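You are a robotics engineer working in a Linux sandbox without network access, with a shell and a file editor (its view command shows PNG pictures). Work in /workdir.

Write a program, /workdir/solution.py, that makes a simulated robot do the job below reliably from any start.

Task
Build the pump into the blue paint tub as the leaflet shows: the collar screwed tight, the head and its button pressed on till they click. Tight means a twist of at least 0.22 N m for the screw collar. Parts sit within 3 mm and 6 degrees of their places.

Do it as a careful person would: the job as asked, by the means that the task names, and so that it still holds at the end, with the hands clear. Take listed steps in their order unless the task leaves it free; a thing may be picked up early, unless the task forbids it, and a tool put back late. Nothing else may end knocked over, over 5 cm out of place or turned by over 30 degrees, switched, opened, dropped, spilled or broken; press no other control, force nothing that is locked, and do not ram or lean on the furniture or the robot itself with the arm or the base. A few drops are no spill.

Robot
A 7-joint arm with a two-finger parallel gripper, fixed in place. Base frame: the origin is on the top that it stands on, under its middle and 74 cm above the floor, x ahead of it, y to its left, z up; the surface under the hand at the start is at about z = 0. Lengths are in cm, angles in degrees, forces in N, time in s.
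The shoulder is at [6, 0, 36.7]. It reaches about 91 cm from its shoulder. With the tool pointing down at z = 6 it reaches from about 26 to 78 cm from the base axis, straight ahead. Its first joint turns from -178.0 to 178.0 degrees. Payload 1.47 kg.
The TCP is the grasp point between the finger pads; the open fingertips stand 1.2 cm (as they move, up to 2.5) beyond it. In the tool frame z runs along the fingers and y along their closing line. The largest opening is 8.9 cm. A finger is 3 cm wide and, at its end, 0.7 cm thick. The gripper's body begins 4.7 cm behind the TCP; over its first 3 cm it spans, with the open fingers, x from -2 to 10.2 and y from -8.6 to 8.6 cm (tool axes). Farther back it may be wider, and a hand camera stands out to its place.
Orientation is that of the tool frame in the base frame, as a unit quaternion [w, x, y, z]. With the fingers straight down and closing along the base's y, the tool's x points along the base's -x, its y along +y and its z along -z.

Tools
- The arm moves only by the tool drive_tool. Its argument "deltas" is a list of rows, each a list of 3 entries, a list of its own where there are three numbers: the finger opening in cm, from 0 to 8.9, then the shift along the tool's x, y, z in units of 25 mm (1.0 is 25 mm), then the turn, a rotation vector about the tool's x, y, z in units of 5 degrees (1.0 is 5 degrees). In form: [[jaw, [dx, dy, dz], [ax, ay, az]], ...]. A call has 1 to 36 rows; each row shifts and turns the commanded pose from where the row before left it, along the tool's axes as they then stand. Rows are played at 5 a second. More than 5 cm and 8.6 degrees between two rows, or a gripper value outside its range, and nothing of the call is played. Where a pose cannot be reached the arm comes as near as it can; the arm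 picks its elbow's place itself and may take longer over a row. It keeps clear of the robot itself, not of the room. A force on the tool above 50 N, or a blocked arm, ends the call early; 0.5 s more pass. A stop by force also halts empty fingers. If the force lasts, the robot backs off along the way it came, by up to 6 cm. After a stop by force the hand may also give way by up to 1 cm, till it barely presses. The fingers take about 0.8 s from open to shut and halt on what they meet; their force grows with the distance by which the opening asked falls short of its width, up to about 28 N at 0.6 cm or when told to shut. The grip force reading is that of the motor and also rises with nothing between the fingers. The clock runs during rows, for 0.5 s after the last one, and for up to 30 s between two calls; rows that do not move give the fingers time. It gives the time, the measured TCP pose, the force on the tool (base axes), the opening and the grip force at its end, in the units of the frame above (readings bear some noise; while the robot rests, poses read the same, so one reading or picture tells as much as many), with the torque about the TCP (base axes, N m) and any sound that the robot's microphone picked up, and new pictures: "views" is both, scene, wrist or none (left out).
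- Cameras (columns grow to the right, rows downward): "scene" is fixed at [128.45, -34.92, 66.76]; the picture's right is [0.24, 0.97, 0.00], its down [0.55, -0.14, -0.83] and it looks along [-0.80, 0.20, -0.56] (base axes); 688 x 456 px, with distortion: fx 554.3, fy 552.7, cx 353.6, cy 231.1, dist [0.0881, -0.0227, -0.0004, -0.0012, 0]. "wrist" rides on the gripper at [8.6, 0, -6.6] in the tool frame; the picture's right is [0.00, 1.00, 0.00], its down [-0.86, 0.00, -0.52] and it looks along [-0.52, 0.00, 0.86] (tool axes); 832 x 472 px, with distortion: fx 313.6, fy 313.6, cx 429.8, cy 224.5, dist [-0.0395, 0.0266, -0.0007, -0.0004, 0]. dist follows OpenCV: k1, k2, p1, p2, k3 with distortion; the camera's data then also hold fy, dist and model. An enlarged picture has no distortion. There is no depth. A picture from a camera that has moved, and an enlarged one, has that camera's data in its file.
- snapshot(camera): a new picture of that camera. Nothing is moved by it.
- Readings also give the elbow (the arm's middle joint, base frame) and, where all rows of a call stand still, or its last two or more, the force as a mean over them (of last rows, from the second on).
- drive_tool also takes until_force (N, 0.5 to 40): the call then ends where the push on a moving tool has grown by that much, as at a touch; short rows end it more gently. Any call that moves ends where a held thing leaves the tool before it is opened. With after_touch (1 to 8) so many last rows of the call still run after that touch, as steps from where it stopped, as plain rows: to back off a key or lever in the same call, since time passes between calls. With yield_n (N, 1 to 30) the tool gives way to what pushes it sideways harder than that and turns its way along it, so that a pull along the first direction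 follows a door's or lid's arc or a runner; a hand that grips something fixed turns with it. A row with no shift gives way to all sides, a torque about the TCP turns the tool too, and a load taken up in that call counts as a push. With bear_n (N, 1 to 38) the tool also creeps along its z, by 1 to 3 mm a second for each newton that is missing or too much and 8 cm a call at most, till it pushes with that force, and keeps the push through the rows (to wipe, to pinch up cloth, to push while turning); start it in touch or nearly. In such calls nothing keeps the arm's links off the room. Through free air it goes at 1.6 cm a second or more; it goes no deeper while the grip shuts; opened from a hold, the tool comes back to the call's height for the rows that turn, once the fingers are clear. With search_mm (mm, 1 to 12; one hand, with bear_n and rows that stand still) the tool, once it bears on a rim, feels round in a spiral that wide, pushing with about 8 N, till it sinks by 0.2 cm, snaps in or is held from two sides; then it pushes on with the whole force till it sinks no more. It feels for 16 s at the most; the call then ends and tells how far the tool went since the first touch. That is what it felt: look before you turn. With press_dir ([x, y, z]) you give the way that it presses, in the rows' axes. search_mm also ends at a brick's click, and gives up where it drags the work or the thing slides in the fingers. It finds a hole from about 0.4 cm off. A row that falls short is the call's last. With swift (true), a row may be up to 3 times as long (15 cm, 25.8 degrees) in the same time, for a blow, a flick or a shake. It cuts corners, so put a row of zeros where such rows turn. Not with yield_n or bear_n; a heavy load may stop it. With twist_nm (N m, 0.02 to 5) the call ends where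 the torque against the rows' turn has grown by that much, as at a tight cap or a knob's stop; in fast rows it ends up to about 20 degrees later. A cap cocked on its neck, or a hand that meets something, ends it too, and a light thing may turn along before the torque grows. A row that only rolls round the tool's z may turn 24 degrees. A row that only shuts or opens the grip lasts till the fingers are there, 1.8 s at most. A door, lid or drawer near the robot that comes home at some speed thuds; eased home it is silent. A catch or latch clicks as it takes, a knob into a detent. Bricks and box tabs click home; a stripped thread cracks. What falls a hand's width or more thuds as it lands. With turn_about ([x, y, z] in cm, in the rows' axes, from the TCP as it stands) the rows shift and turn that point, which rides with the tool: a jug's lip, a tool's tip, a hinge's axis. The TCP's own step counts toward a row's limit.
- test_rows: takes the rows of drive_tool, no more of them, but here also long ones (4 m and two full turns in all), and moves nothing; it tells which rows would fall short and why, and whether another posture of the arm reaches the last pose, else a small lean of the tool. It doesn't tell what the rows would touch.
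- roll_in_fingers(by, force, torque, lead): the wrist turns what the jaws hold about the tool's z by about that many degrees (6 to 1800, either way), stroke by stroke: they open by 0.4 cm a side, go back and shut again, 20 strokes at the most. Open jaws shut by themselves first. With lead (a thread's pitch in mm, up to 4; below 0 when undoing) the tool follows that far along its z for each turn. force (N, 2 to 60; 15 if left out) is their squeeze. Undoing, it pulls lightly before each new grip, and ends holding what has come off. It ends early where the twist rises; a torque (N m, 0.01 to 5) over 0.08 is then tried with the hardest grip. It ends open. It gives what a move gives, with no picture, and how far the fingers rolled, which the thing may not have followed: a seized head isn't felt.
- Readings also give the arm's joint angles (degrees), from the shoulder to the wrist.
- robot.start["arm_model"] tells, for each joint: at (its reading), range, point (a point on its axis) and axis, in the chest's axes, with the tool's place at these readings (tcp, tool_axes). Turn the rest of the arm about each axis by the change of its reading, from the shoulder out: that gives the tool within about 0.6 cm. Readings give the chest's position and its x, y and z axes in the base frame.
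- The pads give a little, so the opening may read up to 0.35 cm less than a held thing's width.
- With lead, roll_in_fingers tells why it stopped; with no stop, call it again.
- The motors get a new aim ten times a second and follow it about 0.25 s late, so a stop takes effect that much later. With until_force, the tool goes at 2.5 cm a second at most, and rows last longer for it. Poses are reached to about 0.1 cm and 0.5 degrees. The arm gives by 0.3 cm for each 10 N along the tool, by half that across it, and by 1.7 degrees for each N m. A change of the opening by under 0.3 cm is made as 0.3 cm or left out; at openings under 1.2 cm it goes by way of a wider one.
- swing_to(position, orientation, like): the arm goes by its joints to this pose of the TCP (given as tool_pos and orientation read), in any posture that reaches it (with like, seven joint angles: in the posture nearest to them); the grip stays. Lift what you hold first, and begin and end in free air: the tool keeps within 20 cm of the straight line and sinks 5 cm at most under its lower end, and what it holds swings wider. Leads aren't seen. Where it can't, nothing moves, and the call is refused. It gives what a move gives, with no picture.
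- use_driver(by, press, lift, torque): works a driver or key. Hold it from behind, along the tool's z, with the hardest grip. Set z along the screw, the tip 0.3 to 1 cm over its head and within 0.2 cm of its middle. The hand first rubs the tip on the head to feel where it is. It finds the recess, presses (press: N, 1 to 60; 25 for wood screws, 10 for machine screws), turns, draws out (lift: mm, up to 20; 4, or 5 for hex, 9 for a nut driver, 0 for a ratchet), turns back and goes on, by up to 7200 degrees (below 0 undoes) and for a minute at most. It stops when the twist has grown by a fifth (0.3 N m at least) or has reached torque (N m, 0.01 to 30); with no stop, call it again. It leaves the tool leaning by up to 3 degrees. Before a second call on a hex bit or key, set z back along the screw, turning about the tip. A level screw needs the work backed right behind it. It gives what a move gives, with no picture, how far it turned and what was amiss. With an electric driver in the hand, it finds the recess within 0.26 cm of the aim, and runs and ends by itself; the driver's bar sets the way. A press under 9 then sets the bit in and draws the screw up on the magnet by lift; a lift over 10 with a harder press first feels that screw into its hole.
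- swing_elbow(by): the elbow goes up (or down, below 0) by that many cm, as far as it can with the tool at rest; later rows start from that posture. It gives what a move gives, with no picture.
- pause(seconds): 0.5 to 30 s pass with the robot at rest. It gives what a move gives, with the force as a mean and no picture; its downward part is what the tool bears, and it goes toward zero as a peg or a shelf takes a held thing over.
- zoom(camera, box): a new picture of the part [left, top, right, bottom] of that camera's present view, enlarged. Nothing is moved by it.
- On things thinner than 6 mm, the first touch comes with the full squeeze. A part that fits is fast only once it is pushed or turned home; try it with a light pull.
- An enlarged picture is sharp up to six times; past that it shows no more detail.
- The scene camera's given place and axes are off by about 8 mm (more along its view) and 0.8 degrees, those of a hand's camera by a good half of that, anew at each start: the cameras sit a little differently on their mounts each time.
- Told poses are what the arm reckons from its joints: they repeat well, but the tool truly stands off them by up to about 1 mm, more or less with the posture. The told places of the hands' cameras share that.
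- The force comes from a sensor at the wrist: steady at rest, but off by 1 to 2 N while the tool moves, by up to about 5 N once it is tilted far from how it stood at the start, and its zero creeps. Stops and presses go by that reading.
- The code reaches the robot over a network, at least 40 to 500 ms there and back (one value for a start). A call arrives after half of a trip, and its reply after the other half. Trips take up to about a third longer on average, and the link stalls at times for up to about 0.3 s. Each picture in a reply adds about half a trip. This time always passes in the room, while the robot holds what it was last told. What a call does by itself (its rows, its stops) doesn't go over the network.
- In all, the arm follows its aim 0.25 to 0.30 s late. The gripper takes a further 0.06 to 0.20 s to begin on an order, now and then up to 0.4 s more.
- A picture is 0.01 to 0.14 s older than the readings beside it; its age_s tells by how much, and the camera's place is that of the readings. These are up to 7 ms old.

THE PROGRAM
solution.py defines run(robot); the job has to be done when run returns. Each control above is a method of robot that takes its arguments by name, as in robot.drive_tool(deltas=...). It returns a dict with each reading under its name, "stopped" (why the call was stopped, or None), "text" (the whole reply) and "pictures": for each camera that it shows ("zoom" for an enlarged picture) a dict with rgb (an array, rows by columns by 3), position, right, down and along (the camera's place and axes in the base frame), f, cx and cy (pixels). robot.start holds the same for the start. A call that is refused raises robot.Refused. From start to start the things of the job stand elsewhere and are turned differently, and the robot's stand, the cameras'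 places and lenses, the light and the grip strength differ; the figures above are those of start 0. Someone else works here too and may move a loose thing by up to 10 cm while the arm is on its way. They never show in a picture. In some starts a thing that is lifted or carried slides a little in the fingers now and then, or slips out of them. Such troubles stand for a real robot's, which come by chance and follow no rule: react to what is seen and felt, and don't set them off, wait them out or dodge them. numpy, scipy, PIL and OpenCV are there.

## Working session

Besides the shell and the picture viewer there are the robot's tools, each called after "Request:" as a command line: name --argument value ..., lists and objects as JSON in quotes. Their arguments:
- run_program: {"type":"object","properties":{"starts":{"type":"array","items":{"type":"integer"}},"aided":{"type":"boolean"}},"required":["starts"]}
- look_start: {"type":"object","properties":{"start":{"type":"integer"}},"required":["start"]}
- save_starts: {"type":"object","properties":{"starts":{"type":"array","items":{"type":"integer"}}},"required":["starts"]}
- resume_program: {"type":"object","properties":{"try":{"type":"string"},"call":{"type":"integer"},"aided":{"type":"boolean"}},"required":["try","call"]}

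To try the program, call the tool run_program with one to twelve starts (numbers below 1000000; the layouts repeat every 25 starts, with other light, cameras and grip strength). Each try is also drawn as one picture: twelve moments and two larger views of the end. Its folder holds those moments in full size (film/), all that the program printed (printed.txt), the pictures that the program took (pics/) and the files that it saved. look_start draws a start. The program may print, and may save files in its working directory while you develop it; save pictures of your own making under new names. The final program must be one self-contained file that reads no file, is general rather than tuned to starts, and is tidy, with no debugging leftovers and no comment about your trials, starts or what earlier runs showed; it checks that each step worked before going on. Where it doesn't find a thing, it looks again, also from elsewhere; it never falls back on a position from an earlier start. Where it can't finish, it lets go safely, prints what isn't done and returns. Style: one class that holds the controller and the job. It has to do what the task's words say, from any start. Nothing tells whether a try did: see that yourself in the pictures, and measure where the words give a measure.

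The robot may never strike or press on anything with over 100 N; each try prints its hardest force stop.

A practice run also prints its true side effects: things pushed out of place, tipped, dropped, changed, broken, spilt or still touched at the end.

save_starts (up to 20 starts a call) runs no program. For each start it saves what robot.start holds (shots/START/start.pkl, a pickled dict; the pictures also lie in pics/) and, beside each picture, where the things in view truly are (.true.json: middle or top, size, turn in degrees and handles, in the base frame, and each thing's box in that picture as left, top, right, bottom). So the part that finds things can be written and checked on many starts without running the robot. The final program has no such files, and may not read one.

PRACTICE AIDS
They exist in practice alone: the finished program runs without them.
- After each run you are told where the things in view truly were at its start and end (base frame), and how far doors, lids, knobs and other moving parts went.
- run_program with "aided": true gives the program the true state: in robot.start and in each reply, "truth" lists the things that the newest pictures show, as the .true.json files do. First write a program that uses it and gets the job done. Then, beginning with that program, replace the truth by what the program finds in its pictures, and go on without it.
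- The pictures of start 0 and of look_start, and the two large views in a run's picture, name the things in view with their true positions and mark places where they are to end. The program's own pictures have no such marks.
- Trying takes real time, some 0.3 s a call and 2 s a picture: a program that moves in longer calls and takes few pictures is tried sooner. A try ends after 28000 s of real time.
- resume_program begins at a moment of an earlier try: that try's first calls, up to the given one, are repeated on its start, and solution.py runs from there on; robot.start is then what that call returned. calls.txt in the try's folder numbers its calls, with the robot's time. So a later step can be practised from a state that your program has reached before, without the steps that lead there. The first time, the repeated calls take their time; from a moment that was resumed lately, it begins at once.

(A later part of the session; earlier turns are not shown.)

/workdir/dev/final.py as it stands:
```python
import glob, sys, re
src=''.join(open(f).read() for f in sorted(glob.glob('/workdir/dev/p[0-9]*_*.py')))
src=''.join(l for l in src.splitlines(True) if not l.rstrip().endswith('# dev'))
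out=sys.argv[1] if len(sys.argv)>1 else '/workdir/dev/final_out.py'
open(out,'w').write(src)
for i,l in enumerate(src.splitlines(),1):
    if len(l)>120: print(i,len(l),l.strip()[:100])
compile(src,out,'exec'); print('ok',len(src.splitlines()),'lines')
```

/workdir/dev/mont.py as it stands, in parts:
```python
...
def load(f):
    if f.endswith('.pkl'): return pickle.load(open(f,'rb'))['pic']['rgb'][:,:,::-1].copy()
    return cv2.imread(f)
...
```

```bash
cd /workdir/runs; for s in 31 33 37 39; do echo "=== $s"; sed -n '/== head/,$p' 021_start$s/log.txt | grep -v stack | cut -c1-200 | head -24; done
```

```text
=== 31
[677|973|1236|v88] == head
[687|985|1247|v89] label 59.8 err 0.8
[694|994|1259|v89] locate head 1.32 ['0.87@3', '0.26@1', '0.25@179'] [75.21 38.54  3.86] err [-0.03 -0.01 -0.1 ] lean 3/3 yaw 0.1
   plan head direct  lean 30 [-0.01 -0.    3.88] 0.5s
[698|1002|1267|v91] pick head sup 0.89 d 0.04 err [-0.04 -0.01 -0.06] lean 3/3 yaw -0.1 tool lean 27
[709|1015|1279|v92] FORCED DROP head 25 [77. 39. 10.]
   heard thud drive_tool
[712|1019|1283|v92] !! setback: the head slipped in the fingers or out of them
[713|1021|1284|v92] == head
[723|1032|1295|v93] label 59.5 err 0.5
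[744|1056|1323|v93] NOWAY finite 0 from [ 24.  21.   1.  94.  38.  37. -60.] look_at
[747|1063|1332|v94] locate head 0.72 ['0.73@90', '0.30@2', '0.28@90'] [83.41 57.55  2.05] err [-0.13 -0.11  0.18] lean 90/90 yaw 90.4
   plan head direct  NONE 0.0s
   plan head REGRASP  NONE 0.0s
   plan head direct cramped NONE 0.0s
   plan head REGRASP cramped NONE 0.0s
[747|1063|1332|v96] !! setback: the head can't be gripped where it lies
[747|1063|1332|v96] == head
[757|1076|1346|v97] label 59.8 err 0.8
[760|1080|1351|v97] NOWAY finite 0 from [ 43.  60.   0.  54. -29.  31.  44.] look_at
[764|1086|1358|v98] locate head 0.58 ['0.75@90', '0.33@3', '0.28@171'] [83.44 57.59  2.02] err [-0.1  -0.07  0.14] lean 90/90 yaw 90.3
   plan head direct  NONE 0.0s
   plan head REGRASP  NONE 0.0s
   plan head direct cramped NONE 0.0s
=== 33
[658|949|1225|v86] == head
[668|960|1235|v87] label -56.8 err 0.2
[674|968|1246|v87] locate head 1.34 ['0.89@3', '0.33@1', '0.20@93'] [ 73.63 -20.86   4.  ] err [-0.01  0.12  0.03] lean 3/3 yaw -0.4
   plan head direct  lean 10 [-0.04  0.01  3.65] 0.5s
[678|976|1253|v89] pick head sup 0.90 d 0.08 err [0.01 0.2  0.02] lean 3/3 yaw -0.6 tool lean 7
[689|990|1266|v90] FORCED DROP head 0 [ 74. -21.  11.]
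[692|994|1270|v90] !! setback: the head slipped in the fingers or out of them
[693|995|1271|v90] == head
[702|1005|1281|v91] label -57.0 err 0.0
[726|1041|1322|v91] locate head 1.38 ['0.85@0', '0.85@0', '0.62@0'] [ 85.46 -40.7    0.1 ] err [-0.01  0.13  0.08] lean 0/0 yaw -0.5
   plan head direct  NONE 0.2s
   plan head REGRASP  NONE 0.6s
   plan head direct cramped NONE 0.9s
   plan head REGRASP cramped NONE 1.0s
[726|1041|1325|v93] !! setback: the head can't be gripped where it lies
[726|1041|1325|v93] == head
[736|1059|1341|v94] label -57.3 err -0.2
[743|1069|1353|v94] locate head 1.34 ['0.87@0', '0.67@0', '0.33@174'] [ 85.5  -40.7    0.02] err [0.04 0.13 0.01] lean 0/0 yaw -0.5
   plan head direct  NONE 0.1s
   plan head REGRASP  NONE 0.2s
   plan head direct cramped NONE 0.7s
   plan head REGRASP cramped NONE 0.9s
[743|1069|1355|v96] !! setback: the head can't be gripped where it lies
[743|1069|1355|v96] == head
=== 37
[665|1034|1255|v83] == head
[675|1047|1267|v84] label 45.8 err 1.8
[681|1055|1278|v84] locate head 1.32 ['0.90@3', '0.30@8', '0.24@88'] [ 70.97 -13.61   3.95] err [ 0.03 -0.01  0.  ] lean 3/3 yaw 0.4
   plan head direct  lean 0 [0.   0.   3.42] 0.5s
[685|1064|1286|v86] pick head sup 0.89 d 0.03 err [0.03 0.01 0.01] lean 3/3 yaw 0.2 tool lean 3
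[696|1080|1301|v87] FORCED DROP head 25 [ 72. -14.  11.]
[699|1084|1305|v87] !! setback: the head slipped in the fingers or out of them
[701|1090|1309|v87] == head
[710|1100|1319|v88] label 44.2 err 0.2
[719|1113|1334|v88] locate head 1.32 ['0.84@180', '0.64@180', '0.42@1'] [ 84.21 -25.52   3.66] err [ 0.02 -0.03  0.06] lean 180/180 yaw -0.1
   plan head direct  NONE 0.0s
   plan head REGRASP  NONE 0.2s
   plan head direct cramped NONE 0.0s
   plan head REGRASP cramped lean 140 [-0.27 -0.16 -0.14] 5.4s
[725|1130|1353|v90] pick head sup 0.79 d 0.03 err [-0.01 -0.05  0.06] lean 180/180 yaw 0.0 tool lean 45
[750|1176|1407|v91] locate head 1.31 ['0.77@180', '0.44@3', '0.35@83'] [37.08 36.33  3.68] err [0.04 0.08 0.09] lean 180/180 yaw -0.5
   plan head direct  NONE 0.0s
   plan head REGRASP  lean 170 [ 0.63 -0.17  0.85] 5.3s
[754|1190|1423|v93] pick head sup 0.83 d 0.03 err [0.05 0.11 0.07] lean 180/180 yaw -0.5 tool lean 10
   heard thud, thud drive_tool
[801|1260|1495|v94] locate head 0.47 ['0.25@94', '0.24@2', '0.17@3'] [30.64 58.83  2.06] err [ 29.05 115.61  74.72] lean 94/90 yaw -40.7
   REFUSED swing_to it found no way there; nothing moved [ 96. -48.   2. 138.   2.  73.  -3.] [ 98. -41.   0. 118.   1.  87.  -2.] [ 1. 30. 56.]
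[847|1338|1571|v95] !! setback: the head was not found
[847|1338|1571|v95] == head
=== 39
[693|969|1203|v93] == head
[702|978|1212|v94] label -33.5 err -0.5
[708|988|1224|v94] locate head 1.34 ['0.85@3', '0.27@7', '0.18@178'] [66.41 26.11  4.02] err [0.03 0.03 0.06] lean 3/3 yaw -0.1
   plan head direct  lean 0 [0.   0.   3.42] 0.6s
[712|996|1231|v96] pick head sup 0.88 d 0.01 err [0.04 0.03 0.06] lean 3/3 yaw -0.3 tool lean 3
[723|1010|1242|v97] FORCED DROP head 25 [68. 26. 12.]
[726|1014|1245|v97] !! setback: the head slipped in the fingers or out of them
[727|1015|1246|v97] == head
[737|1024|1256|v98] label -33.5 err -0.5
[744|1035|1268|v98] locate head 1.25 ['0.78@180', '0.38@3', '0.32@85'] [73.38 32.78  3.7 ] err [0.1  0.06 0.1 ] lean 180/180 yaw -0.3
   plan head direct  NONE 0.0s
   plan head REGRASP  lean 150 [-0.01  0.    0.67] 4.9s
[750|1049|1284|v100] pick head sup 0.77 d 0.05 err [0.11 0.1  0.07] lean 180/180 yaw -0.5 tool lean 30
   REFUSED swing_to it found no way there; nothing moved [  30.   64.    1.   64.  -40.   39. -101.] [ 11.  47.   0.  78. -44. 104. 148.] [56. -8. 24.]
[773|1081|1320|v101] locate head 1.06 ['0.72@90', '0.34@173', '0.32@8'] [54.53 -9.65  2.03] err [0.05 0.06 0.11] lean 90/90 yaw -89.6
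   plan head direct  NONE 0.0s
   plan head REGRASP  NONE 0.0s
   plan head direct cramped NONE 0.0s
   plan head REGRASP cramped NONE 0.0s
[773|1081|1320|v103] !! setback: the head can't be gripped where it lies
[773|1081|1320|v103] == head
[781|1092|1332|v104] label -34.0 err -1.0
[787|1100|1342|v104] locate head 1.10 ['0.87@90', '0.23@7', '0.23@174'] [54.52 -9.69  1.95] err [0.02 0.05 0.09] lean 90/90 yaw -90.0
   plan head direct  NONE 0.0s
```

```bash
cd /workdir/runs; for s in 33 37 39; do echo "=== $s"; sed -n '/FORCED DROP spring/,/== piston/p' 021_start$s/log.txt | grep -vE "stack \['scene|==|heard" | cut -c1-210; done
```

```text
=== 33
[189|269|354|v26] FORCED DROP spring 25 [ 72. -25.   9.]
[192|273|358|v26] !! setback: the spring slipped in the fingers or out of them
[201|285|376|v27] locate spring 1.00 ['0.73@91', '0.69@89', '0.48@0'] [ 67.1  -25.21   1.82] err [ 0.09  0.03 -0.1 ] lean 91/90
   plan spring direct  lean 90 [0.   1.71 3.1 ] 0.3s
[205|295|384|v29] pick spring sup 0.75 d 0.19 err [-0.09  0.08 -0.07] lean 90/90 tool lean 0
[211|303|391|v30] !! setback: the fingers met something beside the spring
[219|316|414|v31] locate spring 0.90 ['0.73@92', '0.72@92', '0.46@0'] [ 67.27 -25.1    1.91] err [ 0.06  0.09 -0.06] lean 92/90
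   plan spring direct  lean 90 [0.   1.81 3.1 ] 0.6s
[223|326|423|v33] pick spring sup 0.73 d 0.20 err [-0.12  0.17 -0.05] lean 88/90 tool lean 2
[230|335|430|v34] !! setback: the fingers met something beside the spring
[238|349|450|v35] locate spring 0.81 ['0.69@88', '0.64@91', '0.52@0'] [ 70.99 -24.71   1.77] err [ 0.08 -0.   -0.07] lean 88/90
   plan spring direct  lean 90 [-0.   -1.81  3.1 ] 0.3s
[242|358|458|v37] pick spring sup 0.79 d 0.19 err [-0.11  0.06 -0.08] lean 87/90 tool lean 2
   stack ['wrist', 'scene'] [-0.01 -0.01] 0.93 err [-0.04  0.09  0.07] 
[263|383|490|v38] held spring sup ['0.65', '0.51'] err [ 0.06 -0.03 -0.07] lean 0/176 slid [-0.   -0.04 -0.  ] [-0.  0. -0.] | barrel err [-0.06  0.16  0.01] lean 0/0
 18.34/0   entry [0. 0.] z 14.65 [ 0.3 -0.7  0.1] None
   lowered z 14.09 want 14.09 [ 0.5 -0.7  0.2] None
   stack ['wrist', 'scene'] [-0.09  0.18] 0.57 err [-0.13  0.27  0.07] 
[281|402|516|v39] bore spring sup 0.97 share 0.21
=== 37
[199|310|390|v26] FORCED DROP spring 25 [ 42. -35.   7.]
[202|315|395|v26] !! setback: the spring slipped in the fingers or out of them
[210|326|415|v27] locate spring 0.95 ['0.75@88', '0.74@93', '0.73@90'] [ 45.92 -39.34   0.93] err [-0.1   0.07 -0.1 ] lean 88/90
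   plan spring direct  lean 40 [0.   1.87 4.51] 1.0s
[216|340|428|v29] pick spring sup 0.65 d 0.13 err [-0.    0.14 -0.05] lean 86/90 tool lean 48
   stack ['wrist', 'scene'] [-0.01  0.03] 0.95 err [0.04 0.02 0.08] lea
[236|367|457|v30] held spring sup ['0.62', '0.53'] err [ 0.03 -0.62 -0.57] lean 0/175 slid [0.   0.09 0.79] [ 0.  0. -0.] | barrel err [0.04 0.04 0.02] lean 0/0
 20.02/3 20.00/4 19.96/6 19.96/8 19.95/10 19.95/11 19.94/15   entry [0. 0.] z 14.89 [-3.  -0.2 14.6] None
 19.93/16   lowered z 14.88 want 13.50 [-3.5 -1.3 16.4] None
[255|393|502|v31] !! setback: the spring stuck on its way down
[274|426|543|v32] locate spring 1.26 ['0.75@0', '0.64@89', '0.60@90'] [ 38.59 -31.1    0.01] err [ 0.09 -0.   -0.27] lean 0/175
   plan spring direct  lean 0 [ 0.   -0.    4.11] 0.6s
[278|435|551|v34] pick spring sup 0.74 d 0.05 err [ 0.13  0.   -0.27] lean 0/175 tool lean 0
   stack ['wrist', 'scene'] [-0.07  0.03] 0.73 err [-0.03  0.04  0.08] 
[296|458|579|v35] held spring sup ['0.62', '0.51'] err [ 0.03 -0.07 -0.06] lean 1/180 slid [-0.    0.02 -0.  ] [-0.  0. -0.] | barrel err [-0.04  0.05  0.03] lean 0/0
   entry [0. 0.] z 14.68 [ 0.2 -0.1  0. ] None
   lowered z 14.16 want 14.09 [-0.1  0.2 -0.1] None
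   stack ['wrist', 'scene'] [ 0.09 -0.05] 0.68 err [ 0.06 -0.    0.08] 
[312|475|599|v36] bore spring sup 0.97 share 0.23
=== 39
[209|290|372|v27] FORCED DROP spring 45 [76. 18. 10.]
[212|294|376|v27] !! setback: the spring slipped in the fingers or out of them
[220|303|391|v29] locate spring 0.93 ['0.69@92', '0.66@88', '0.66@89'] [71.79 15.72  1.08] err [ 0.06 -0.45 -0.6 ] lean 92/109
   plan spring direct  lean 100 [-0.   -1.89  3.44] 0.3s
[224|314|403|v31] pick spring sup 0.56 d 0.90 err [-0.68  0.06 -0.53] lean 85/109 tool lean 12
[224|314|403|v32] !! setback: the spring is no longer where it was
[231|323|419|v34] locate spring 0.98 ['0.70@90', '0.69@90', '0.50@0'] [71.74 15.63  1.05] err [-0.03 -0.37 -0.56] lean 90/109
   plan spring direct  lean 80 [-0.   -1.89  3.56] 0.4s
[235|333|428|v36] pick spring sup 0.46 d 0.94 err [ 0.74  0.16 -0.56] lean 90/109 tool lean 10
[235|333|428|v37] !! setback: the spring is no longer where it was
[242|342|442|v38] locate spring 0.98 ['0.68@90', '0.66@91', '0.49@0'] [67.91 14.98  1.03] err [ 0.01 -0.39 -0.58] lean 90/109
   plan spring direct  lean 80 [0.   1.89 3.56] 0.4s
[246|351|451|v40] pick spring sup 0.69 d 0.61 err [-0.45 -0.01 -0.47] lean 83/109 tool lean 10
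   REFUSED swing_to it found no way there; nothing moved [14. 58. -1. 66.  2. 58. 12.] [ 65.   7.   0. 126. -54. 108. 160.] [37. 17. 37.]
   stack ['wrist', 'scene'] [ 0.06 -0.01] 0.81 err [0.05 0.05 0.03] lea
[266|377|483|v41] held spring sup ['0.60', '0.38'] err [ 0.35 -0.26 -0.59] lean 0/26 slid [-0.   -0.01  0.  ] [-0. -0. -0.] | barrel err [ 0.05 -0.01  0.02] lean 0/0
   entry [0. 0.] z 14.75 [0.1 0.3 3.7] None
 18.28/7 18.27/10 18.26/13   lowered z 14.74 want 14.07 [-0.5 -0.8 13.2] None
[278|390|504|v42] !! setback: the spring stuck on its way down
   REFUSED swing_to it found no way there; nothing moved [ 68.  12.   2. 141. -64.  92. 155.] [ 23.  34.   1. 103. -15. 103.   2.] [39.  7. 20.]
[291|412|535|v43] locate spring 0.86 ['0.76@88', '0.75@91', '0.67@90'] [51.78 -6.8   0.95] err [-0.02  0.03 -0.07] lean 88/90
   plan spring direct  lean 80 [0.   1.79 3.56] 1.0s
[295|423|544|v45] pick spring sup 0.73 d 0.07 err [-0.02 -0.04 -0.06] lean 87/90 tool lean 8
   stack ['wrist', 'scene'] [-0.03  0.01] 0.80 err [0.02 0.06 0.03] lea
[315|446|573|v46] held spring sup ['0.74', '0.67'] err [ 0.09  0.05 -0.06] lean 0/177 slid [-0.    0.02  0.  ] [ 0. -0.  0.] | barrel err [-0.    0.02 -0.03] lean 0/0
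   entry [0. 0.] z 14.63 [0.1 0.3 0.3] None
   lowered z 14.01 want 14.01 [0.2 0.  0.3] None
   stack ['wrist', 'scene'] [-0.04  0.04] 0.63 err [-0.02  0.09  0.03] 
[329|459|590|v47] bore spring sup 0.97 share 0.23
```

```bash
cd /workdir/runs; for s in 31 33 37 39; do echo "=== $s"; sed -n '/FORCED DROP piston/,/== head/p' 021_start$s/log.txt | grep -E "locate|plan|!!|FORCED|REFUS|NOWAY" | cut -c1-170; done; python - <<'EOF'
import pickle,numpy as np
st=pickle.load(open('/workdir/runs/021_start36/start.pkl','rb')); print(np.array(st['arm_model']['range']))
EOF
```

```text
=== 31
[272|376|503|v36] FORCED DROP piston 0 [21. 40.  7.]
[275|380|507|v36] !! setback: the piston slipped in the fingers or out of them
[283|388|518|v37] locate piston 1.23 ['0.87@89', '0.87@89', '0.45@91'] [22.3  40.95  1.32] err [ 0.09 -0.09 -0.02] lean 89/90
   plan piston direct  NONE 0.1s
   plan piston REGRASP  NONE 0.1s
   plan piston direct cramped NONE 0.4s
   plan piston REGRASP cramped NONE 0.5s
   plan piston direct  NONE 0.1s
   plan piston REGRASP cramped NONE 0.5s
   plan piston direct  NONE 0.1s
   plan piston REGRASP cramped NONE 0.5s
[283|388|520|v41] !! setback: the piston can't be gripped where it lies
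[290|399|531|v42] locate piston 1.26 ['0.84@90', '0.84@90', '0.46@90'] [22.24 40.99  1.43] err [ 0.04 -0.09  0.03] lean 90/90
   plan piston direct  NONE 0.1s
   plan piston REGRASP  NONE 0.1s
   plan piston direct cramped NONE 0.4s
   plan piston REGRASP cramped lean 90 [0.27 2.08 3.15] 1.3s
[317|443|579|v45] locate piston 1.22 ['0.87@94', '0.59@87', '0.22@0'] [ 3.47 41.58  1.23] err [ 0.1  -0.11  0.  ] lean 94/94
   plan piston direct  lean 90 [0.  2.  5.6] 0.3s
[366|497|638|v51] locate bush 1.25 ['0.95@0', '0.30@180', '0.23@51'] [39.67 31.16  0.  ] err [-0.03 -0.04  0.  ] lean 0/0
   plan bush direct  lean 0 [0.   0.   3.28] 0.4s
[377|515|657|v54] FORCED DROP bush -45 [38. 29.  7.]
[380|520|660|v54] !! setback: the bush slipped in the fingers or out of them
[389|530|672|v55] locate bush 1.21 ['0.74@180', '0.34@0', '0.34@53'] [41.87 32.82  2.09] err [ 0.07 -0.08  0.09] lean 180/180
   plan bush direct  NONE 0.0s
   plan bush REGRASP  lean 120 [-0.57  0.98 -0.61] 3.3s
[421|584|722|v58] locate bush 1.17 ['0.95@0', '0.32@50', '0.25@47'] [35.52 -0.82  0.08] err [ 0.02 -0.02  0.08] lean 0/0
   plan bush direct  lean 0 [0.   0.   3.28] 0.5s
[434|600|735|v61] !! setback: the bush is not between the fingers as it should be
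[443|615|753|v62] locate bush 1.18 ['0.94@0', '0.33@50', '0.33@51'] [36.93  7.09  0.06] err [ 0.03 -0.01  0.06] lean 0/0
   plan bush direct  lean 0 [ 0.   -0.    3.28] 0.4s
[488|666|817|v68] locate collar 1.42 ['0.89@0', '0.59@180', '0.22@91'] [ 9.79 24.33  0.04] err [-0.01 -0.07  0.04] lean 0/0
   plan collar direct  lean 30 [-0.  -0.1  3.5] 0.4s
[503|685|829|v71] FORCED DROP collar 0 [10. 24.  6.]
[506|690|832|v71] !! setback: the collar slipped in the fingers or out of them
[515|704|843|v72] locate collar 1.40 ['0.90@0', '0.59@180', '0.24@91'] [11.24 24.4   0.01] err [ 0.04 -0.1   0.01] lean 0/0
   plan collar direct  lean 40 [0.   0.18 3.47] 0.7s
[621|906|1159|v79] locate sleeve 1.06 ['0.96@0', '0.43@94', '0.40@86'] [65.41  2.8   0.01] err [0.01 0.1  0.01] lean 0/0
   plan sleeve direct  lean 0 [0. 0. 3.] 0.7s
[633|923|1175|v82] FORCED DROP sleeve 25 [67.  3.  7.]
[636|927|1178|v82] !! setback: the sleeve slipped in the fingers or out of them
[644|936|1188|v83] locate sleeve 1.26 ['0.82@0', '0.34@91', '0.34@88'] [75.3   2.77  0.05] err [-0.   -0.03  0.05] lean 0/180
   plan sleeve direct  lean 0 [0. 0. 3.] 0.4s
=== 33
[300|427|544|v44] FORCED DROP piston -25 [33. 15.  9.]
[303|432|548|v44] !! setback: the piston slipped in the fingers or out of them
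[311|441|559|v45] locate piston 1.08 ['0.82@0', '0.49@93', '0.36@94'] [33.   15.68  0.04] err [-0.    0.08 -0.01] lean 0/0
   plan piston direct  lean 10 [0.03 0.05 6.73] 0.7s
[363|500|646|v52] locate bush 1.38 ['0.95@0', '0.32@50', '0.30@48'] [ 73.19 -36.45   0.06] err [-0.01  0.05  0.06] lean 0/0
   plan bush direct  lean 20 [ 0.27 -0.16  3.64] 0.5s
[378|520|665|v55] FORCED DROP bush 0 [ 73. -36.   6.]
[381|525|669|v55] !! setback: the bush slipped in the fingers or out of them
[394|541|684|v57] locate bush 1.28 ['0.81@180', '0.36@0', '0.30@55'] [ 71.24 -41.04   2.07] err [-2.06 -4.64 -6.03] lean 180/0
   plan bush direct  NONE 0.0s
   plan bush REGRASP  lean 120 [-1.1  -0.29 -0.61] 1.8s
[421|582|719|v60] locate bush 1.32 ['0.93@0', '0.31@49', '0.23@180'] [ 37.58 -34.73   0.08] err [-0.02  0.07  0.08] lean 0/0
   plan bush direct  lean 0 [ 0.   -0.    3.28] 0.4s
[464|631|788|v66] locate collar 1.44 ['0.90@0', '0.61@180', '0.26@89'] [ 40.92 -14.56   0.06] err [0.02 0.14 0.06] lean 0/0
   plan collar direct  lean 0 [ 0.   -0.    3.01] 0.4s
[479|651|808|v69] FORCED DROP collar 0 [ 41. -15.   9.]
[482|656|812|v69] !! setback: the collar slipped in the fingers or out of them
[490|665|821|v70] locate collar 1.41 ['0.89@0', '0.60@180', '0.28@90'] [ 43.36 -13.24   0.11] err [0.06 0.06 0.11] lean 0/0
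   plan collar direct  lean 0 [-0.   -0.    3.01] 0.4s
[592|866|1122|v77] locate sleeve 1.19 ['0.95@0', '0.38@87', '0.31@91'] [61.07 -4.96  0.02] err [-0.03  0.14  0.02] lean 0/0
   plan sleeve direct  lean 10 [-0.   -0.64  3.23] 0.5s
[608|887|1142|v80] FORCED DROP sleeve 0 [61. -5.  8.]
[611|891|1146|v80] !! setback: the sleeve slipped in the fingers or out of them
[620|904|1160|v81] locate sleeve 1.29 ['0.95@90', '0.95@90', '0.21@0'] [57.94 -5.31  1.27] err [0.04 0.16 0.08] lean 90/90
   plan sleeve direct  NONE 0.1s
   plan sleeve REGRASP  NONE 0.2s
   plan sleeve direct cramped lean 30 [0.19 1.44 3.45] 0.5s
=== 37
[334|506|628|v41] FORCED DROP piston 45 [50.  2.  9.]
[337|511|632|v41] !! setback: the piston slipped in the fingers or out of them
[347|526|648|v42] locate piston 1.26 ['0.90@94', '0.60@94'] [46.52  0.86  1.16] err [0.01 0.1  0.  ] lean 94/94
   plan piston direct  lean 90 [0.  2.  5.6] 0.3s
[395|586|708|v48] locate bush 1.38 ['0.94@0', '0.35@50', '0.31@47'] [ 78.88 -28.01   0.07] err [-0.02 -0.01  0.07] lean 0/0
   plan bush direct  lean 30 [-0.01  0.    3.69] 0.6s
[410|611|728|v51] FORCED DROP bush 0 [ 79. -28.   8.]
[413|615|732|v51] !! setback: the bush slipped in the fingers or out of them
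[425|632|749|v53] locate bush 1.39 ['0.96@0', '0.35@49', '0.34@48'] [ 78.86 -27.94   0.1 ] err [-0.04  0.06  0.1 ] lean 0/0
   plan bush direct  lean 30 [-0.01  0.01  3.69] 0.5s
[467|686|816|v59] locate collar 1.44 ['0.91@0', '0.62@180', '0.21@92'] [ 45.23 -16.37   0.05] err [0.03 0.03 0.05] lean 0/0
   plan collar direct  lean 0 [ 0.   -0.    3.01] 0.5s
[471|693|821|v62] !! setback: the collar is no longer where it was
[479|706|831|v63] locate collar 1.19 ['0.92@0', '0.63@180', '0.25@92'] [ 42.39 -21.88   0.04] err [-0.01  0.02  0.04] lean 0/0
   plan collar direct  lean 0 [ 0.   -0.    3.01] 0.4s
[494|728|846|v66] FORCED DROP collar -45 [ 41. -20.   8.]
[497|733|849|v66] !! setback: the collar slipped in the fingers or out of them
[505|742|857|v67] locate collar 1.21 ['0.93@0', '0.64@180', '0.25@93'] [ 39.14 -15.69   0.07] err [-0.06  0.01  0.07] lean 0/0
   plan collar direct  lean 0 [0.   0.   3.01] 0.4s
[604|951|1159|v74] locate sleeve 1.24 ['0.96@0', '0.39@90', '0.35@87'] [ 82.32 -21.4    0.05] err [-0.08  0.    0.05] lean 0/0
   plan sleeve direct  lean 30 [-0.05  0.01  3.45] 0.7s
[615|970|1175|v77] FORCED DROP sleeve 0 [ 82. -21.   8.]
[618|974|1179|v77] !! setback: the sleeve slipped in the fingers or out of them
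[626|984|1190|v78] locate sleeve 1.34 ['0.96@90', '0.96@90', '0.28@0'] [ 70.1  -20.84   1.22] err [-0.03  0.05  0.02] lean 90/90
   plan sleeve direct  lean 100 [0.   1.68 2.34] 0.2s
=== 39
[351|485|611|v52] FORCED DROP piston 0 [50. 11.  6.]
[354|490|615|v52] !! setback: the piston slipped in the fingers or out of them
[363|501|628|v53] locate piston 1.27 ['0.87@95', '0.49@86', '0.22@0'] [51.46 10.04  1.21] err [-0.06  0.16 -0.03] lean 95/94
   plan piston direct  lean 90 [0.   2.1  5.65] 0.4s
[411|550|687|v60] locate bush 1.26 ['0.95@0', '0.30@48', '0.22@180'] [44.68 32.97  0.07] err [-0.02  0.07  0.07] lean 0/0
   plan bush direct  lean 0 [0.   0.   3.28] 0.3s
[426|570|702|v63] FORCED DROP bush 45 [46. 35. 10.]
[429|574|704|v63] !! setback: the bush slipped in the fingers or out of them
[438|587|717|v64] locate bush 1.15 ['0.77@180', '0.37@0', '0.29@48'] [40.9  33.5   2.09] err [-0.    0.1   0.09] lean 180/180
   plan bush direct  NONE 0.0s
   plan bush REGRASP  lean 140 [-0.31  0.08 -0.89] 2.6s
[466|634|768|v67] locate bush 1.17 ['0.93@0', '0.29@48', '0.23@49'] [58.63 -3.69  0.05] err [0.03 0.01 0.05] lean 0/0
   plan bush direct  lean 0 [0.   0.   3.28] 0.5s
[511|683|833|v73] locate collar 1.42 ['0.86@0', '0.58@180', '0.21@91'] [13.12 31.84  0.08] err [0.02 0.04 0.08] lean 0/0
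   plan collar direct  lean 0 [0.   0.   3.01] 0.5s
[526|702|845|v76] FORCED DROP collar 0 [13. 32.  8.]
[529|706|848|v76] !! setback: the collar slipped in the fingers or out of them
[537|715|856|v77] locate collar 1.42 ['0.85@0', '0.57@180', '0.18@92'] [13.48 32.04  0.05] err [-0.02  0.04  0.05] lean 0/0
   plan collar direct  lean 0 [-0.    0.    3.01] 0.5s
[636|904|1129|v84] locate sleeve 1.03 ['0.96@0', '0.38@93', '0.26@89'] [43.3   2.73  0.04] err [0.   0.03 0.04] lean 0/0
   plan sleeve direct  lean 0 [0. 0. 3.] 0.4s
[651|923|1146|v87] FORCED DROP sleeve 0 [43.  3.  8.]
[654|927|1149|v87] !! setback: the sleeve slipped in the fingers or out of them
[662|936|1160|v88] locate sleeve 1.26 ['0.82@0', '0.34@83', '0.33@97'] [45.46 -4.07  0.05] err [ 2.26 -6.87 -8.35] lean 0/0
   plan sleeve direct  lean 0 [ 0. -0.  3.] 0.5s
[[-175.  175.]
 [-116.  118.]
 [-175.  175.]
 [  -3.  181.]
 [-175.  175.]
 [ -95.  178.]
 [-175.  175.]]
```

```bash
cd /workdir && ls dev && python dev/final.py && wc -l dev/final_out.py && cat solution.py
```

```text
__pycache__
aid.py
bak1
bak2
build.py
d1.py
d2.py
drop.py
e1.py
e2.py
e3.py
e4.py
ed.py
final.py
final_out.py
final_v1.py
fit0.py
flt.py
gv.py
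hd.py
kin0.py
lib.py
log.py
mont.py
mounts.pkl
ov.py
p0_head.py
p1_geo.py
p2_shapes.py
p3_class.py
p4_arm.py
p5_see.py
p5_spot.py
p6_plan.py
p7_look.py
p8_job.py
pump.py
survey0.py
sv.py
t1.py
t10.py
t11.py
t12.py
t13.py
t14.py
t15.py
t16.py
t17.py
t18.py
t19.py
t2.py
t20.py
t21.py
t22.py
t23.py
t24.py
t25.py
t26.py
t27.py
t28.py
t29.py
t3.py
t30.py
t31.py
t32.py
t33.py
t4.py
t5.py
t6.py
t7.py
t8.py
t9.py
ok 1711 lines
1711 dev/final_out.py
import sys; sys.path.insert(0,'/workdir/dev'); from drop import run
```

```bash
cd /workdir && cat dev/p0_head.py dev/p1_geo.py dev/p2_shapes.py dev/p3_class.py
```

```text
"""Builds the paint pump into the blue tub, in the order of the leaflet.

Lengths are in cm, angles in degrees and forces in N. A pose is a 4 x 4 matrix in the base frame.
A part's own frame has its origin under its middle and its z along its axis, upward as it is built in.
"""
import contextlib
import functools
import itertools

import cv2
import numpy as np
from scipy.spatial.transform import Rotation

UP = np.array([0.0, 0.0, 1.0])


def unit(v):
    return v / np.maximum(np.linalg.norm(v, axis=-1, keepdims=True), 1e-12)


def pose(shift=(0, 0, 0), turn=(0, 0, 0)):
    """The pose (or poses) that turns by a rotation vector (degrees) and then shifts."""
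    shift, turn = np.broadcast_arrays(np.asarray(shift, float), np.asarray(turn, float))
    matrix = np.tile(np.eye(4), shift.shape[:-1] + (1, 1))
    matrix[..., :3, :3] = Rotation.from_rotvec(np.radians(turn).reshape(-1, 3)).as_matrix().reshape(*turn.shape, 3)
    matrix[..., :3, 3] = shift
    return matrix


def spin(angle):
    return pose(turn=np.multiply.outer(angle, UP))


def raised(frame, height):
    return pose(np.multiply.outer(height, UP)) @ frame


def moved(frame, points):
    """Points of a frame (or of many frames) in the outer frame."""
    return points @ np.swapaxes(frame[..., :3, :3], -1, -2) + frame[..., None, :3, 3]


def turn_between(first, second):
    """The rotation vector (degrees, outer axes) that takes the first frame's axes to the second's."""
    change = second[..., :3, :3] @ np.swapaxes(first[..., :3, :3], -1, -2)
    return np.degrees(Rotation.from_matrix(change).as_rotvec())


def heading(vector):
    return np.degrees(np.arctan2(vector[..., 1], vector[..., 0]))


def lean_of(frame):
    """The angle between a frame's z and the vertical."""
    return np.degrees(np.arccos(np.clip(frame[..., 2, 2], -1, 1)))


def wrapped(angle):
    return (angle + 180) % 360 - 180


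def level(angle):
    return np.stack([np.cos(np.radians(angle)), np.sin(np.radians(angle)), 0.0 * angle], -1)


def grid(*values):
    """All combinations of some values, as one flat array for each."""
    return [each.ravel() for each in np.meshgrid(*values)]


def hand_frame(yaw, tilt, place=(0, 0, 0)):
    """The tool pointing down with its camera toward yaw; a tilt above 0 lifts the camera's side."""
    return pose(place) @ spin(yaw) @ pose(turn=np.multiply.outer(tilt, [0, -1, 0])) @ pose(turn=(180, 0, 0))


def fingertip(opening):
    """How far the fingertips stand beyond the TCP."""
    return np.sqrt(30.25 - (opening / 2 - 0.9) ** 2) - 2.99


def lathe(profile, frame=None, smooth=()):
    """A solid of revolution from its (radius, height) outline; smooth lists corners that show no edge."""
    profile = np.array(profile, float)
    size = np.round((profile.max(0) + [1, 2]) / GRAIN).astype(int)
    inside = np.zeros(size[::-1], np.uint8)
    cv2.fillPoly(inside, [np.round((profile + [0, 1]) / GRAIN * 16).astype(np.int32)], 1, shift=4)
    depth = cv2.distanceTransform(1 - inside, cv2.DIST_L2, 5) - cv2.distanceTransform(inside, cv2.DIST_L2, 5)
    return dict(profile=profile, smooth=smooth, depth=depth * GRAIN, frame=pose() if frame is None else frame)


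def rod(radius, length, frame):
    return lathe([(0, 0), (radius, 0), (radius, length), (0, length)], frame)


def prism(section, half):
    """A convex (y, z) outline, counterclockwise, drawn out from x = -half to half."""
    section = np.array(section, float)
    side = unit(np.roll(section, -1, 0) - section)
    return dict(section=section, half=half, normals=side[:, ::-1] * [1, -1], frame=pose())


def slab(half, y_from, y_to, z_from, z_to):
    return prism([(y_from, z_from), (y_to, z_from), (y_to, z_to), (y_from, z_to)], half)


def tube(outer, inner, length, y):
    return lathe([(0, 0), (outer, 0), (outer, length), (inner, length), (inner, 0.1), (0, 0.1)], pose((0, y, PLATE)))


GRAIN = 0.025
PLATE = 0.8
ON_PEG = 3.95
SHAPES = {
    "tub": [lathe([(0, 0), (7, 0), (7, 11.2), (6.4, 12.3), (2.15, 13.2), (2.15, 15), (1.65, 15), (1.65, 2), (0, 2)],
                  smooth=(1, 4, 7))],
    "barrel": [lathe([(0, 0), (0.48, 0), (0.6, 0.25), (0.6, 4.45), (1.1, 4.95), (1.1, 6.05), (1.45, 6.65),
                      (1.45, 13.48), (2.1, 13.48), (2.1, 13.9), (1.3, 13.9), (1.14, 13.7), (1.14, 7), (0, 7)],
                     smooth=(2, 12))],
    "ball": [lathe([(0.65 * np.sin(a), 0.65 - 0.65 * np.cos(a)) for a in np.linspace(0, np.pi, 13)])],
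    "spring": [lathe([(0.82, 0), (1.02, 0), (1.02, 3.92), (0.82, 3.92), (0.82, 0)], smooth=(0, 4))],
    "piston": [lathe([(0, 0), (0.95, 0), (1.1, 0.15), (1.1, 1.45), (0.6, 1.45), (0.6, 8.35), (0.45, 8.53), (0, 8.53)],
                     smooth=(1, 4, 5))],
    "bush": [lathe([(0.65, 0), (0.97, 0), (1.14, 0.25), (1.14, 1.2), (1.85, 1.2), (1.85, 2), (0.65, 2), (0.65, 0)],
                   smooth=(2, 7))],
    "collar": [lathe([(2.25, 0), (2.7, 0), (2.7, 3), (0.74, 3), (0.74, 2.7), (2.25, 2.7), (2.25, 0)],
                     smooth=(4, 5, 6))],
    "sleeve": [lathe([(0.67, 0), (1.2, 0), (1.2, 2.6), (0.67, 2.6), (0.67, 0)], smooth=(4,))],
    "head": [lathe([(0, 1.4), (0.65, 1.4), (0.65, 0), (1.2, 0), (1.2, 1.8), (1.9, 1.8), (1.9, 3.6), (1.02, 3.6),
                    (1.02, 2.9), (0, 2.9)], smooth=(1, 8)),
             rod(0.5, 5.47, pose((1.5, 0, 2.47), (0, 94.1, 0))), rod(0.5, 1.5, pose((6.96, 0, 2.08), (0, 145, 0)))],
    "button": [lathe([(0, 0), (0.95, 0), (0.95, 0.7), (1.5, 0.7), (1.5, 1.41), (1.2, 1.7), (0, 1.7)])],
    "well rack": [slab(3.5, -11.5, 11.5, 0, PLATE), tube(1.15, 0.7, 4.0, 8), tube(1.7, 1.25, 1.2, 0),
                  tube(0.9, 0.4, 0.7, -8)],
    "peg rack": [slab(3.5, -11.5, 11.5, 0, PLATE), rod(0.55, 4.5, pose((0, 8, PLATE))),
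                 rod(0.55, 1.2, pose((0, 0, PLATE))), rod(0.75, 1.2, pose((0, -8, PLATE)))],
    "leaflet": [prism([(-9.65, 0.3), (-9.15, 0), (5.9, 26.2), (5.4, 26.5)], 21), slab(21, -9, 9.65, 0, 0.3)],
    "wall": [slab(150, 9.65, 60, -1, 150)],
    "stand": [slab(14.5, -15, 21.5, 7, 10), rod(12, 7, pose()), rod(3.5, 90, pose((-10, 16.6, 10)))],
    "column": [rod(7.5, 33, pose((6, 0, 10)))],
}
RACKS = ("well rack", "peg rack")
STEPS = ("barrel", "ball", "spring", "piston", "bush", "collar", "sleeve", "head", "button")
# For each part: its width where it is gripped, the heights between which it has that width, the heights between
# which the fingers have to stay, and the height above which they have to stay for it to go into its place.
GRIPS = {
    "barrel": (2.9, (6.65, 13.48), (-99, 13.3), 8.0),
    "ball": (1.3, (0.55, 0.75), (-99, 99), 0.0),
    "spring": (2.04, (0, 3.92), (-99, 99), 1.6),
    "piston": (1.2, (1.45, 8.35), (1.6, 99), 4.0),
    "bush": (3.7, (1.2, 2.0), (-99, 99), 0.8),
    "collar": (5.4, (0, 3.0), (-99, 99), 0.8),
    "sleeve": (2.4, (0, 2.6), (-99, 99), 0.5),
    "head": (3.8, (1.8, 3.6), (-99, 99), 1.0),
    "button": (3.0, (0.7, 1.41), (-99, 99), 0.78),
}
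# For each part: the height at which it comes to rest when put in, that of the rim under the fingers, and that of
# the top of what is built by then.
LEVELS = {
    "barrel": (1.52, 15.0, 15.0), "ball": (6.65, 15.45, 15.45), "spring": (8.55, 15.45, 15.45),
    "piston": (12.5, 15.45, 15.45), "bush": (14.22, 15.45, 21.05), "collar": (14.6, 13.3, 21.05),
    "sleeve": (16.6, 16.6, 21.05), "head": (20.1, 19.2, 21.05), "button": (22.6, 23.2, 23.25),
}
FASTENED = {"collar": 13.6, "head": 19.6, "button": 22.5}
# For the parts that end deep in the barrel: the radii and the height at which they show from above.
IN_BORE = {"ball": ((0.3, 0.4, 0.5), 7.3), "spring": ((0.95, 1.0, 1.05), 8.55)}
MOUTH = 15.45
PITCH = 0.4
ATTEMPTS = 7
LABEL_HALF = 84
TIGHT = 0.3
HARDEST = 45
SPREAD = 1.6
RISE = 6.0
HOVER = 2.0
CRAMPED = (7.5, (0, -12, 12, -22, 22))
STILL = np.zeros((2, 3))
DRAWN_IN = (-28, 0, 116, 0, 92)
# Colours as ranges of red and of blue against green, and of lightness: logarithms, with the table's wood as zero.
COLOURS = {
    "wood": ((-0.09, 0.1), (-0.17, 0.14), (-1, 1)),
    "white": ((-0.34, -0.08), (0.2, 0.58), (-0.15, 3)),
    "paper": ((-0.4, -0.05), (0.2, 0.7), (-0.6, 3)),
    "grey": ((-0.34, -0.1), (0.25, 0.62), (-0.7, 0.15)),
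    "black": ((-0.4, 0.15), (-0.2, 0.65), (-6, -0.47)),
    "steel": ((-0.32, -0.04), (0.12, 0.55), (-6, 3)),
    "blue": ((-3, -0.1), (0.65, 4), (-6, 3)),
    "red": ((0.4, 4), (-2, 2), (-6, 3)),
    "yellow": ((-0.15, 0.25), (-5, -0.3), (-1, 3)),
    "green": ((-1.5, -0.42), (0.05, 0.6), (-2, 3)),
}
# For each thing: its colour, its thickness, and the angles of its axis from the vertical at which it can rest.
LOOKS = {
    "tub": ("blue", 12, (0,)), "well rack": ("green", 7, (0,)), "head": ("white", 3.8, (0, 90, 180, 270)),
    "peg rack": ("green", 7, (0,)), "barrel": ("white", 2.9, (84.6,)), "collar": ("black", 5, (0, 90, 180)),
    "bush": ("grey", 3.5, (0, 53, 180)), "piston": ("yellow", 1.6, (0, 94)), "sleeve": ("red", 2.4, (0, 90)),
    "button": ("blue", 2.8, (0, 180)), "spring": ("steel", 2.2, (0, 90)), "ball": ("steel", 1.3, (0,)),
}


class Setback(Exception):
    """A step went wrong in a way that a new look and a new attempt may mend."""


class PumpBuilder:
    """Finds the parts, moves the arm and builds the pump."""

    def __init__(self, robot):
        self.robot = robot
        self.model = {key: np.array(value, float) for key, value in robot.start["arm_model"].items()}
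        self.chest = pose(robot.start["chest position"])
        self.mounts = {"wrist": pose(), "scene": pose()}  # how each camera sits off its told pose
        self.things = {"stand": pose(), "column": pose()}  # the map: each known thing's pose
        self.lost = {}  # where a part that is not on the map was last
        self.overviews, self.sights = [], []  # pictures of the table, and of the part that is to be picked
        self.table = np.zeros((0, 3))  # places on the table that are well inside its edges
        self.label = 0.0  # the heading of the middle of the tub's label
        self.built = ["tub"]
        self.held, self.hold, self.width = None, pose(), 0.0  # the part in the fingers, its pose there, their gap
        self.tried = []  # the tool poses in which the present part has been approached
        self.near_seat = self.clicked = False
        self.zero = np.zeros(3)
        self.note(robot.start)
        self.opening = min(self.reading["gripper_width"], 8.9)
        self.cameras = {camera: self.view_of(camera, picture) for camera, picture in robot.start["pictures"].items()}
        self.cameras["wrist"]["told"] = np.linalg.inv(self.tool) @ self.cameras["wrist"]["told"]
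```

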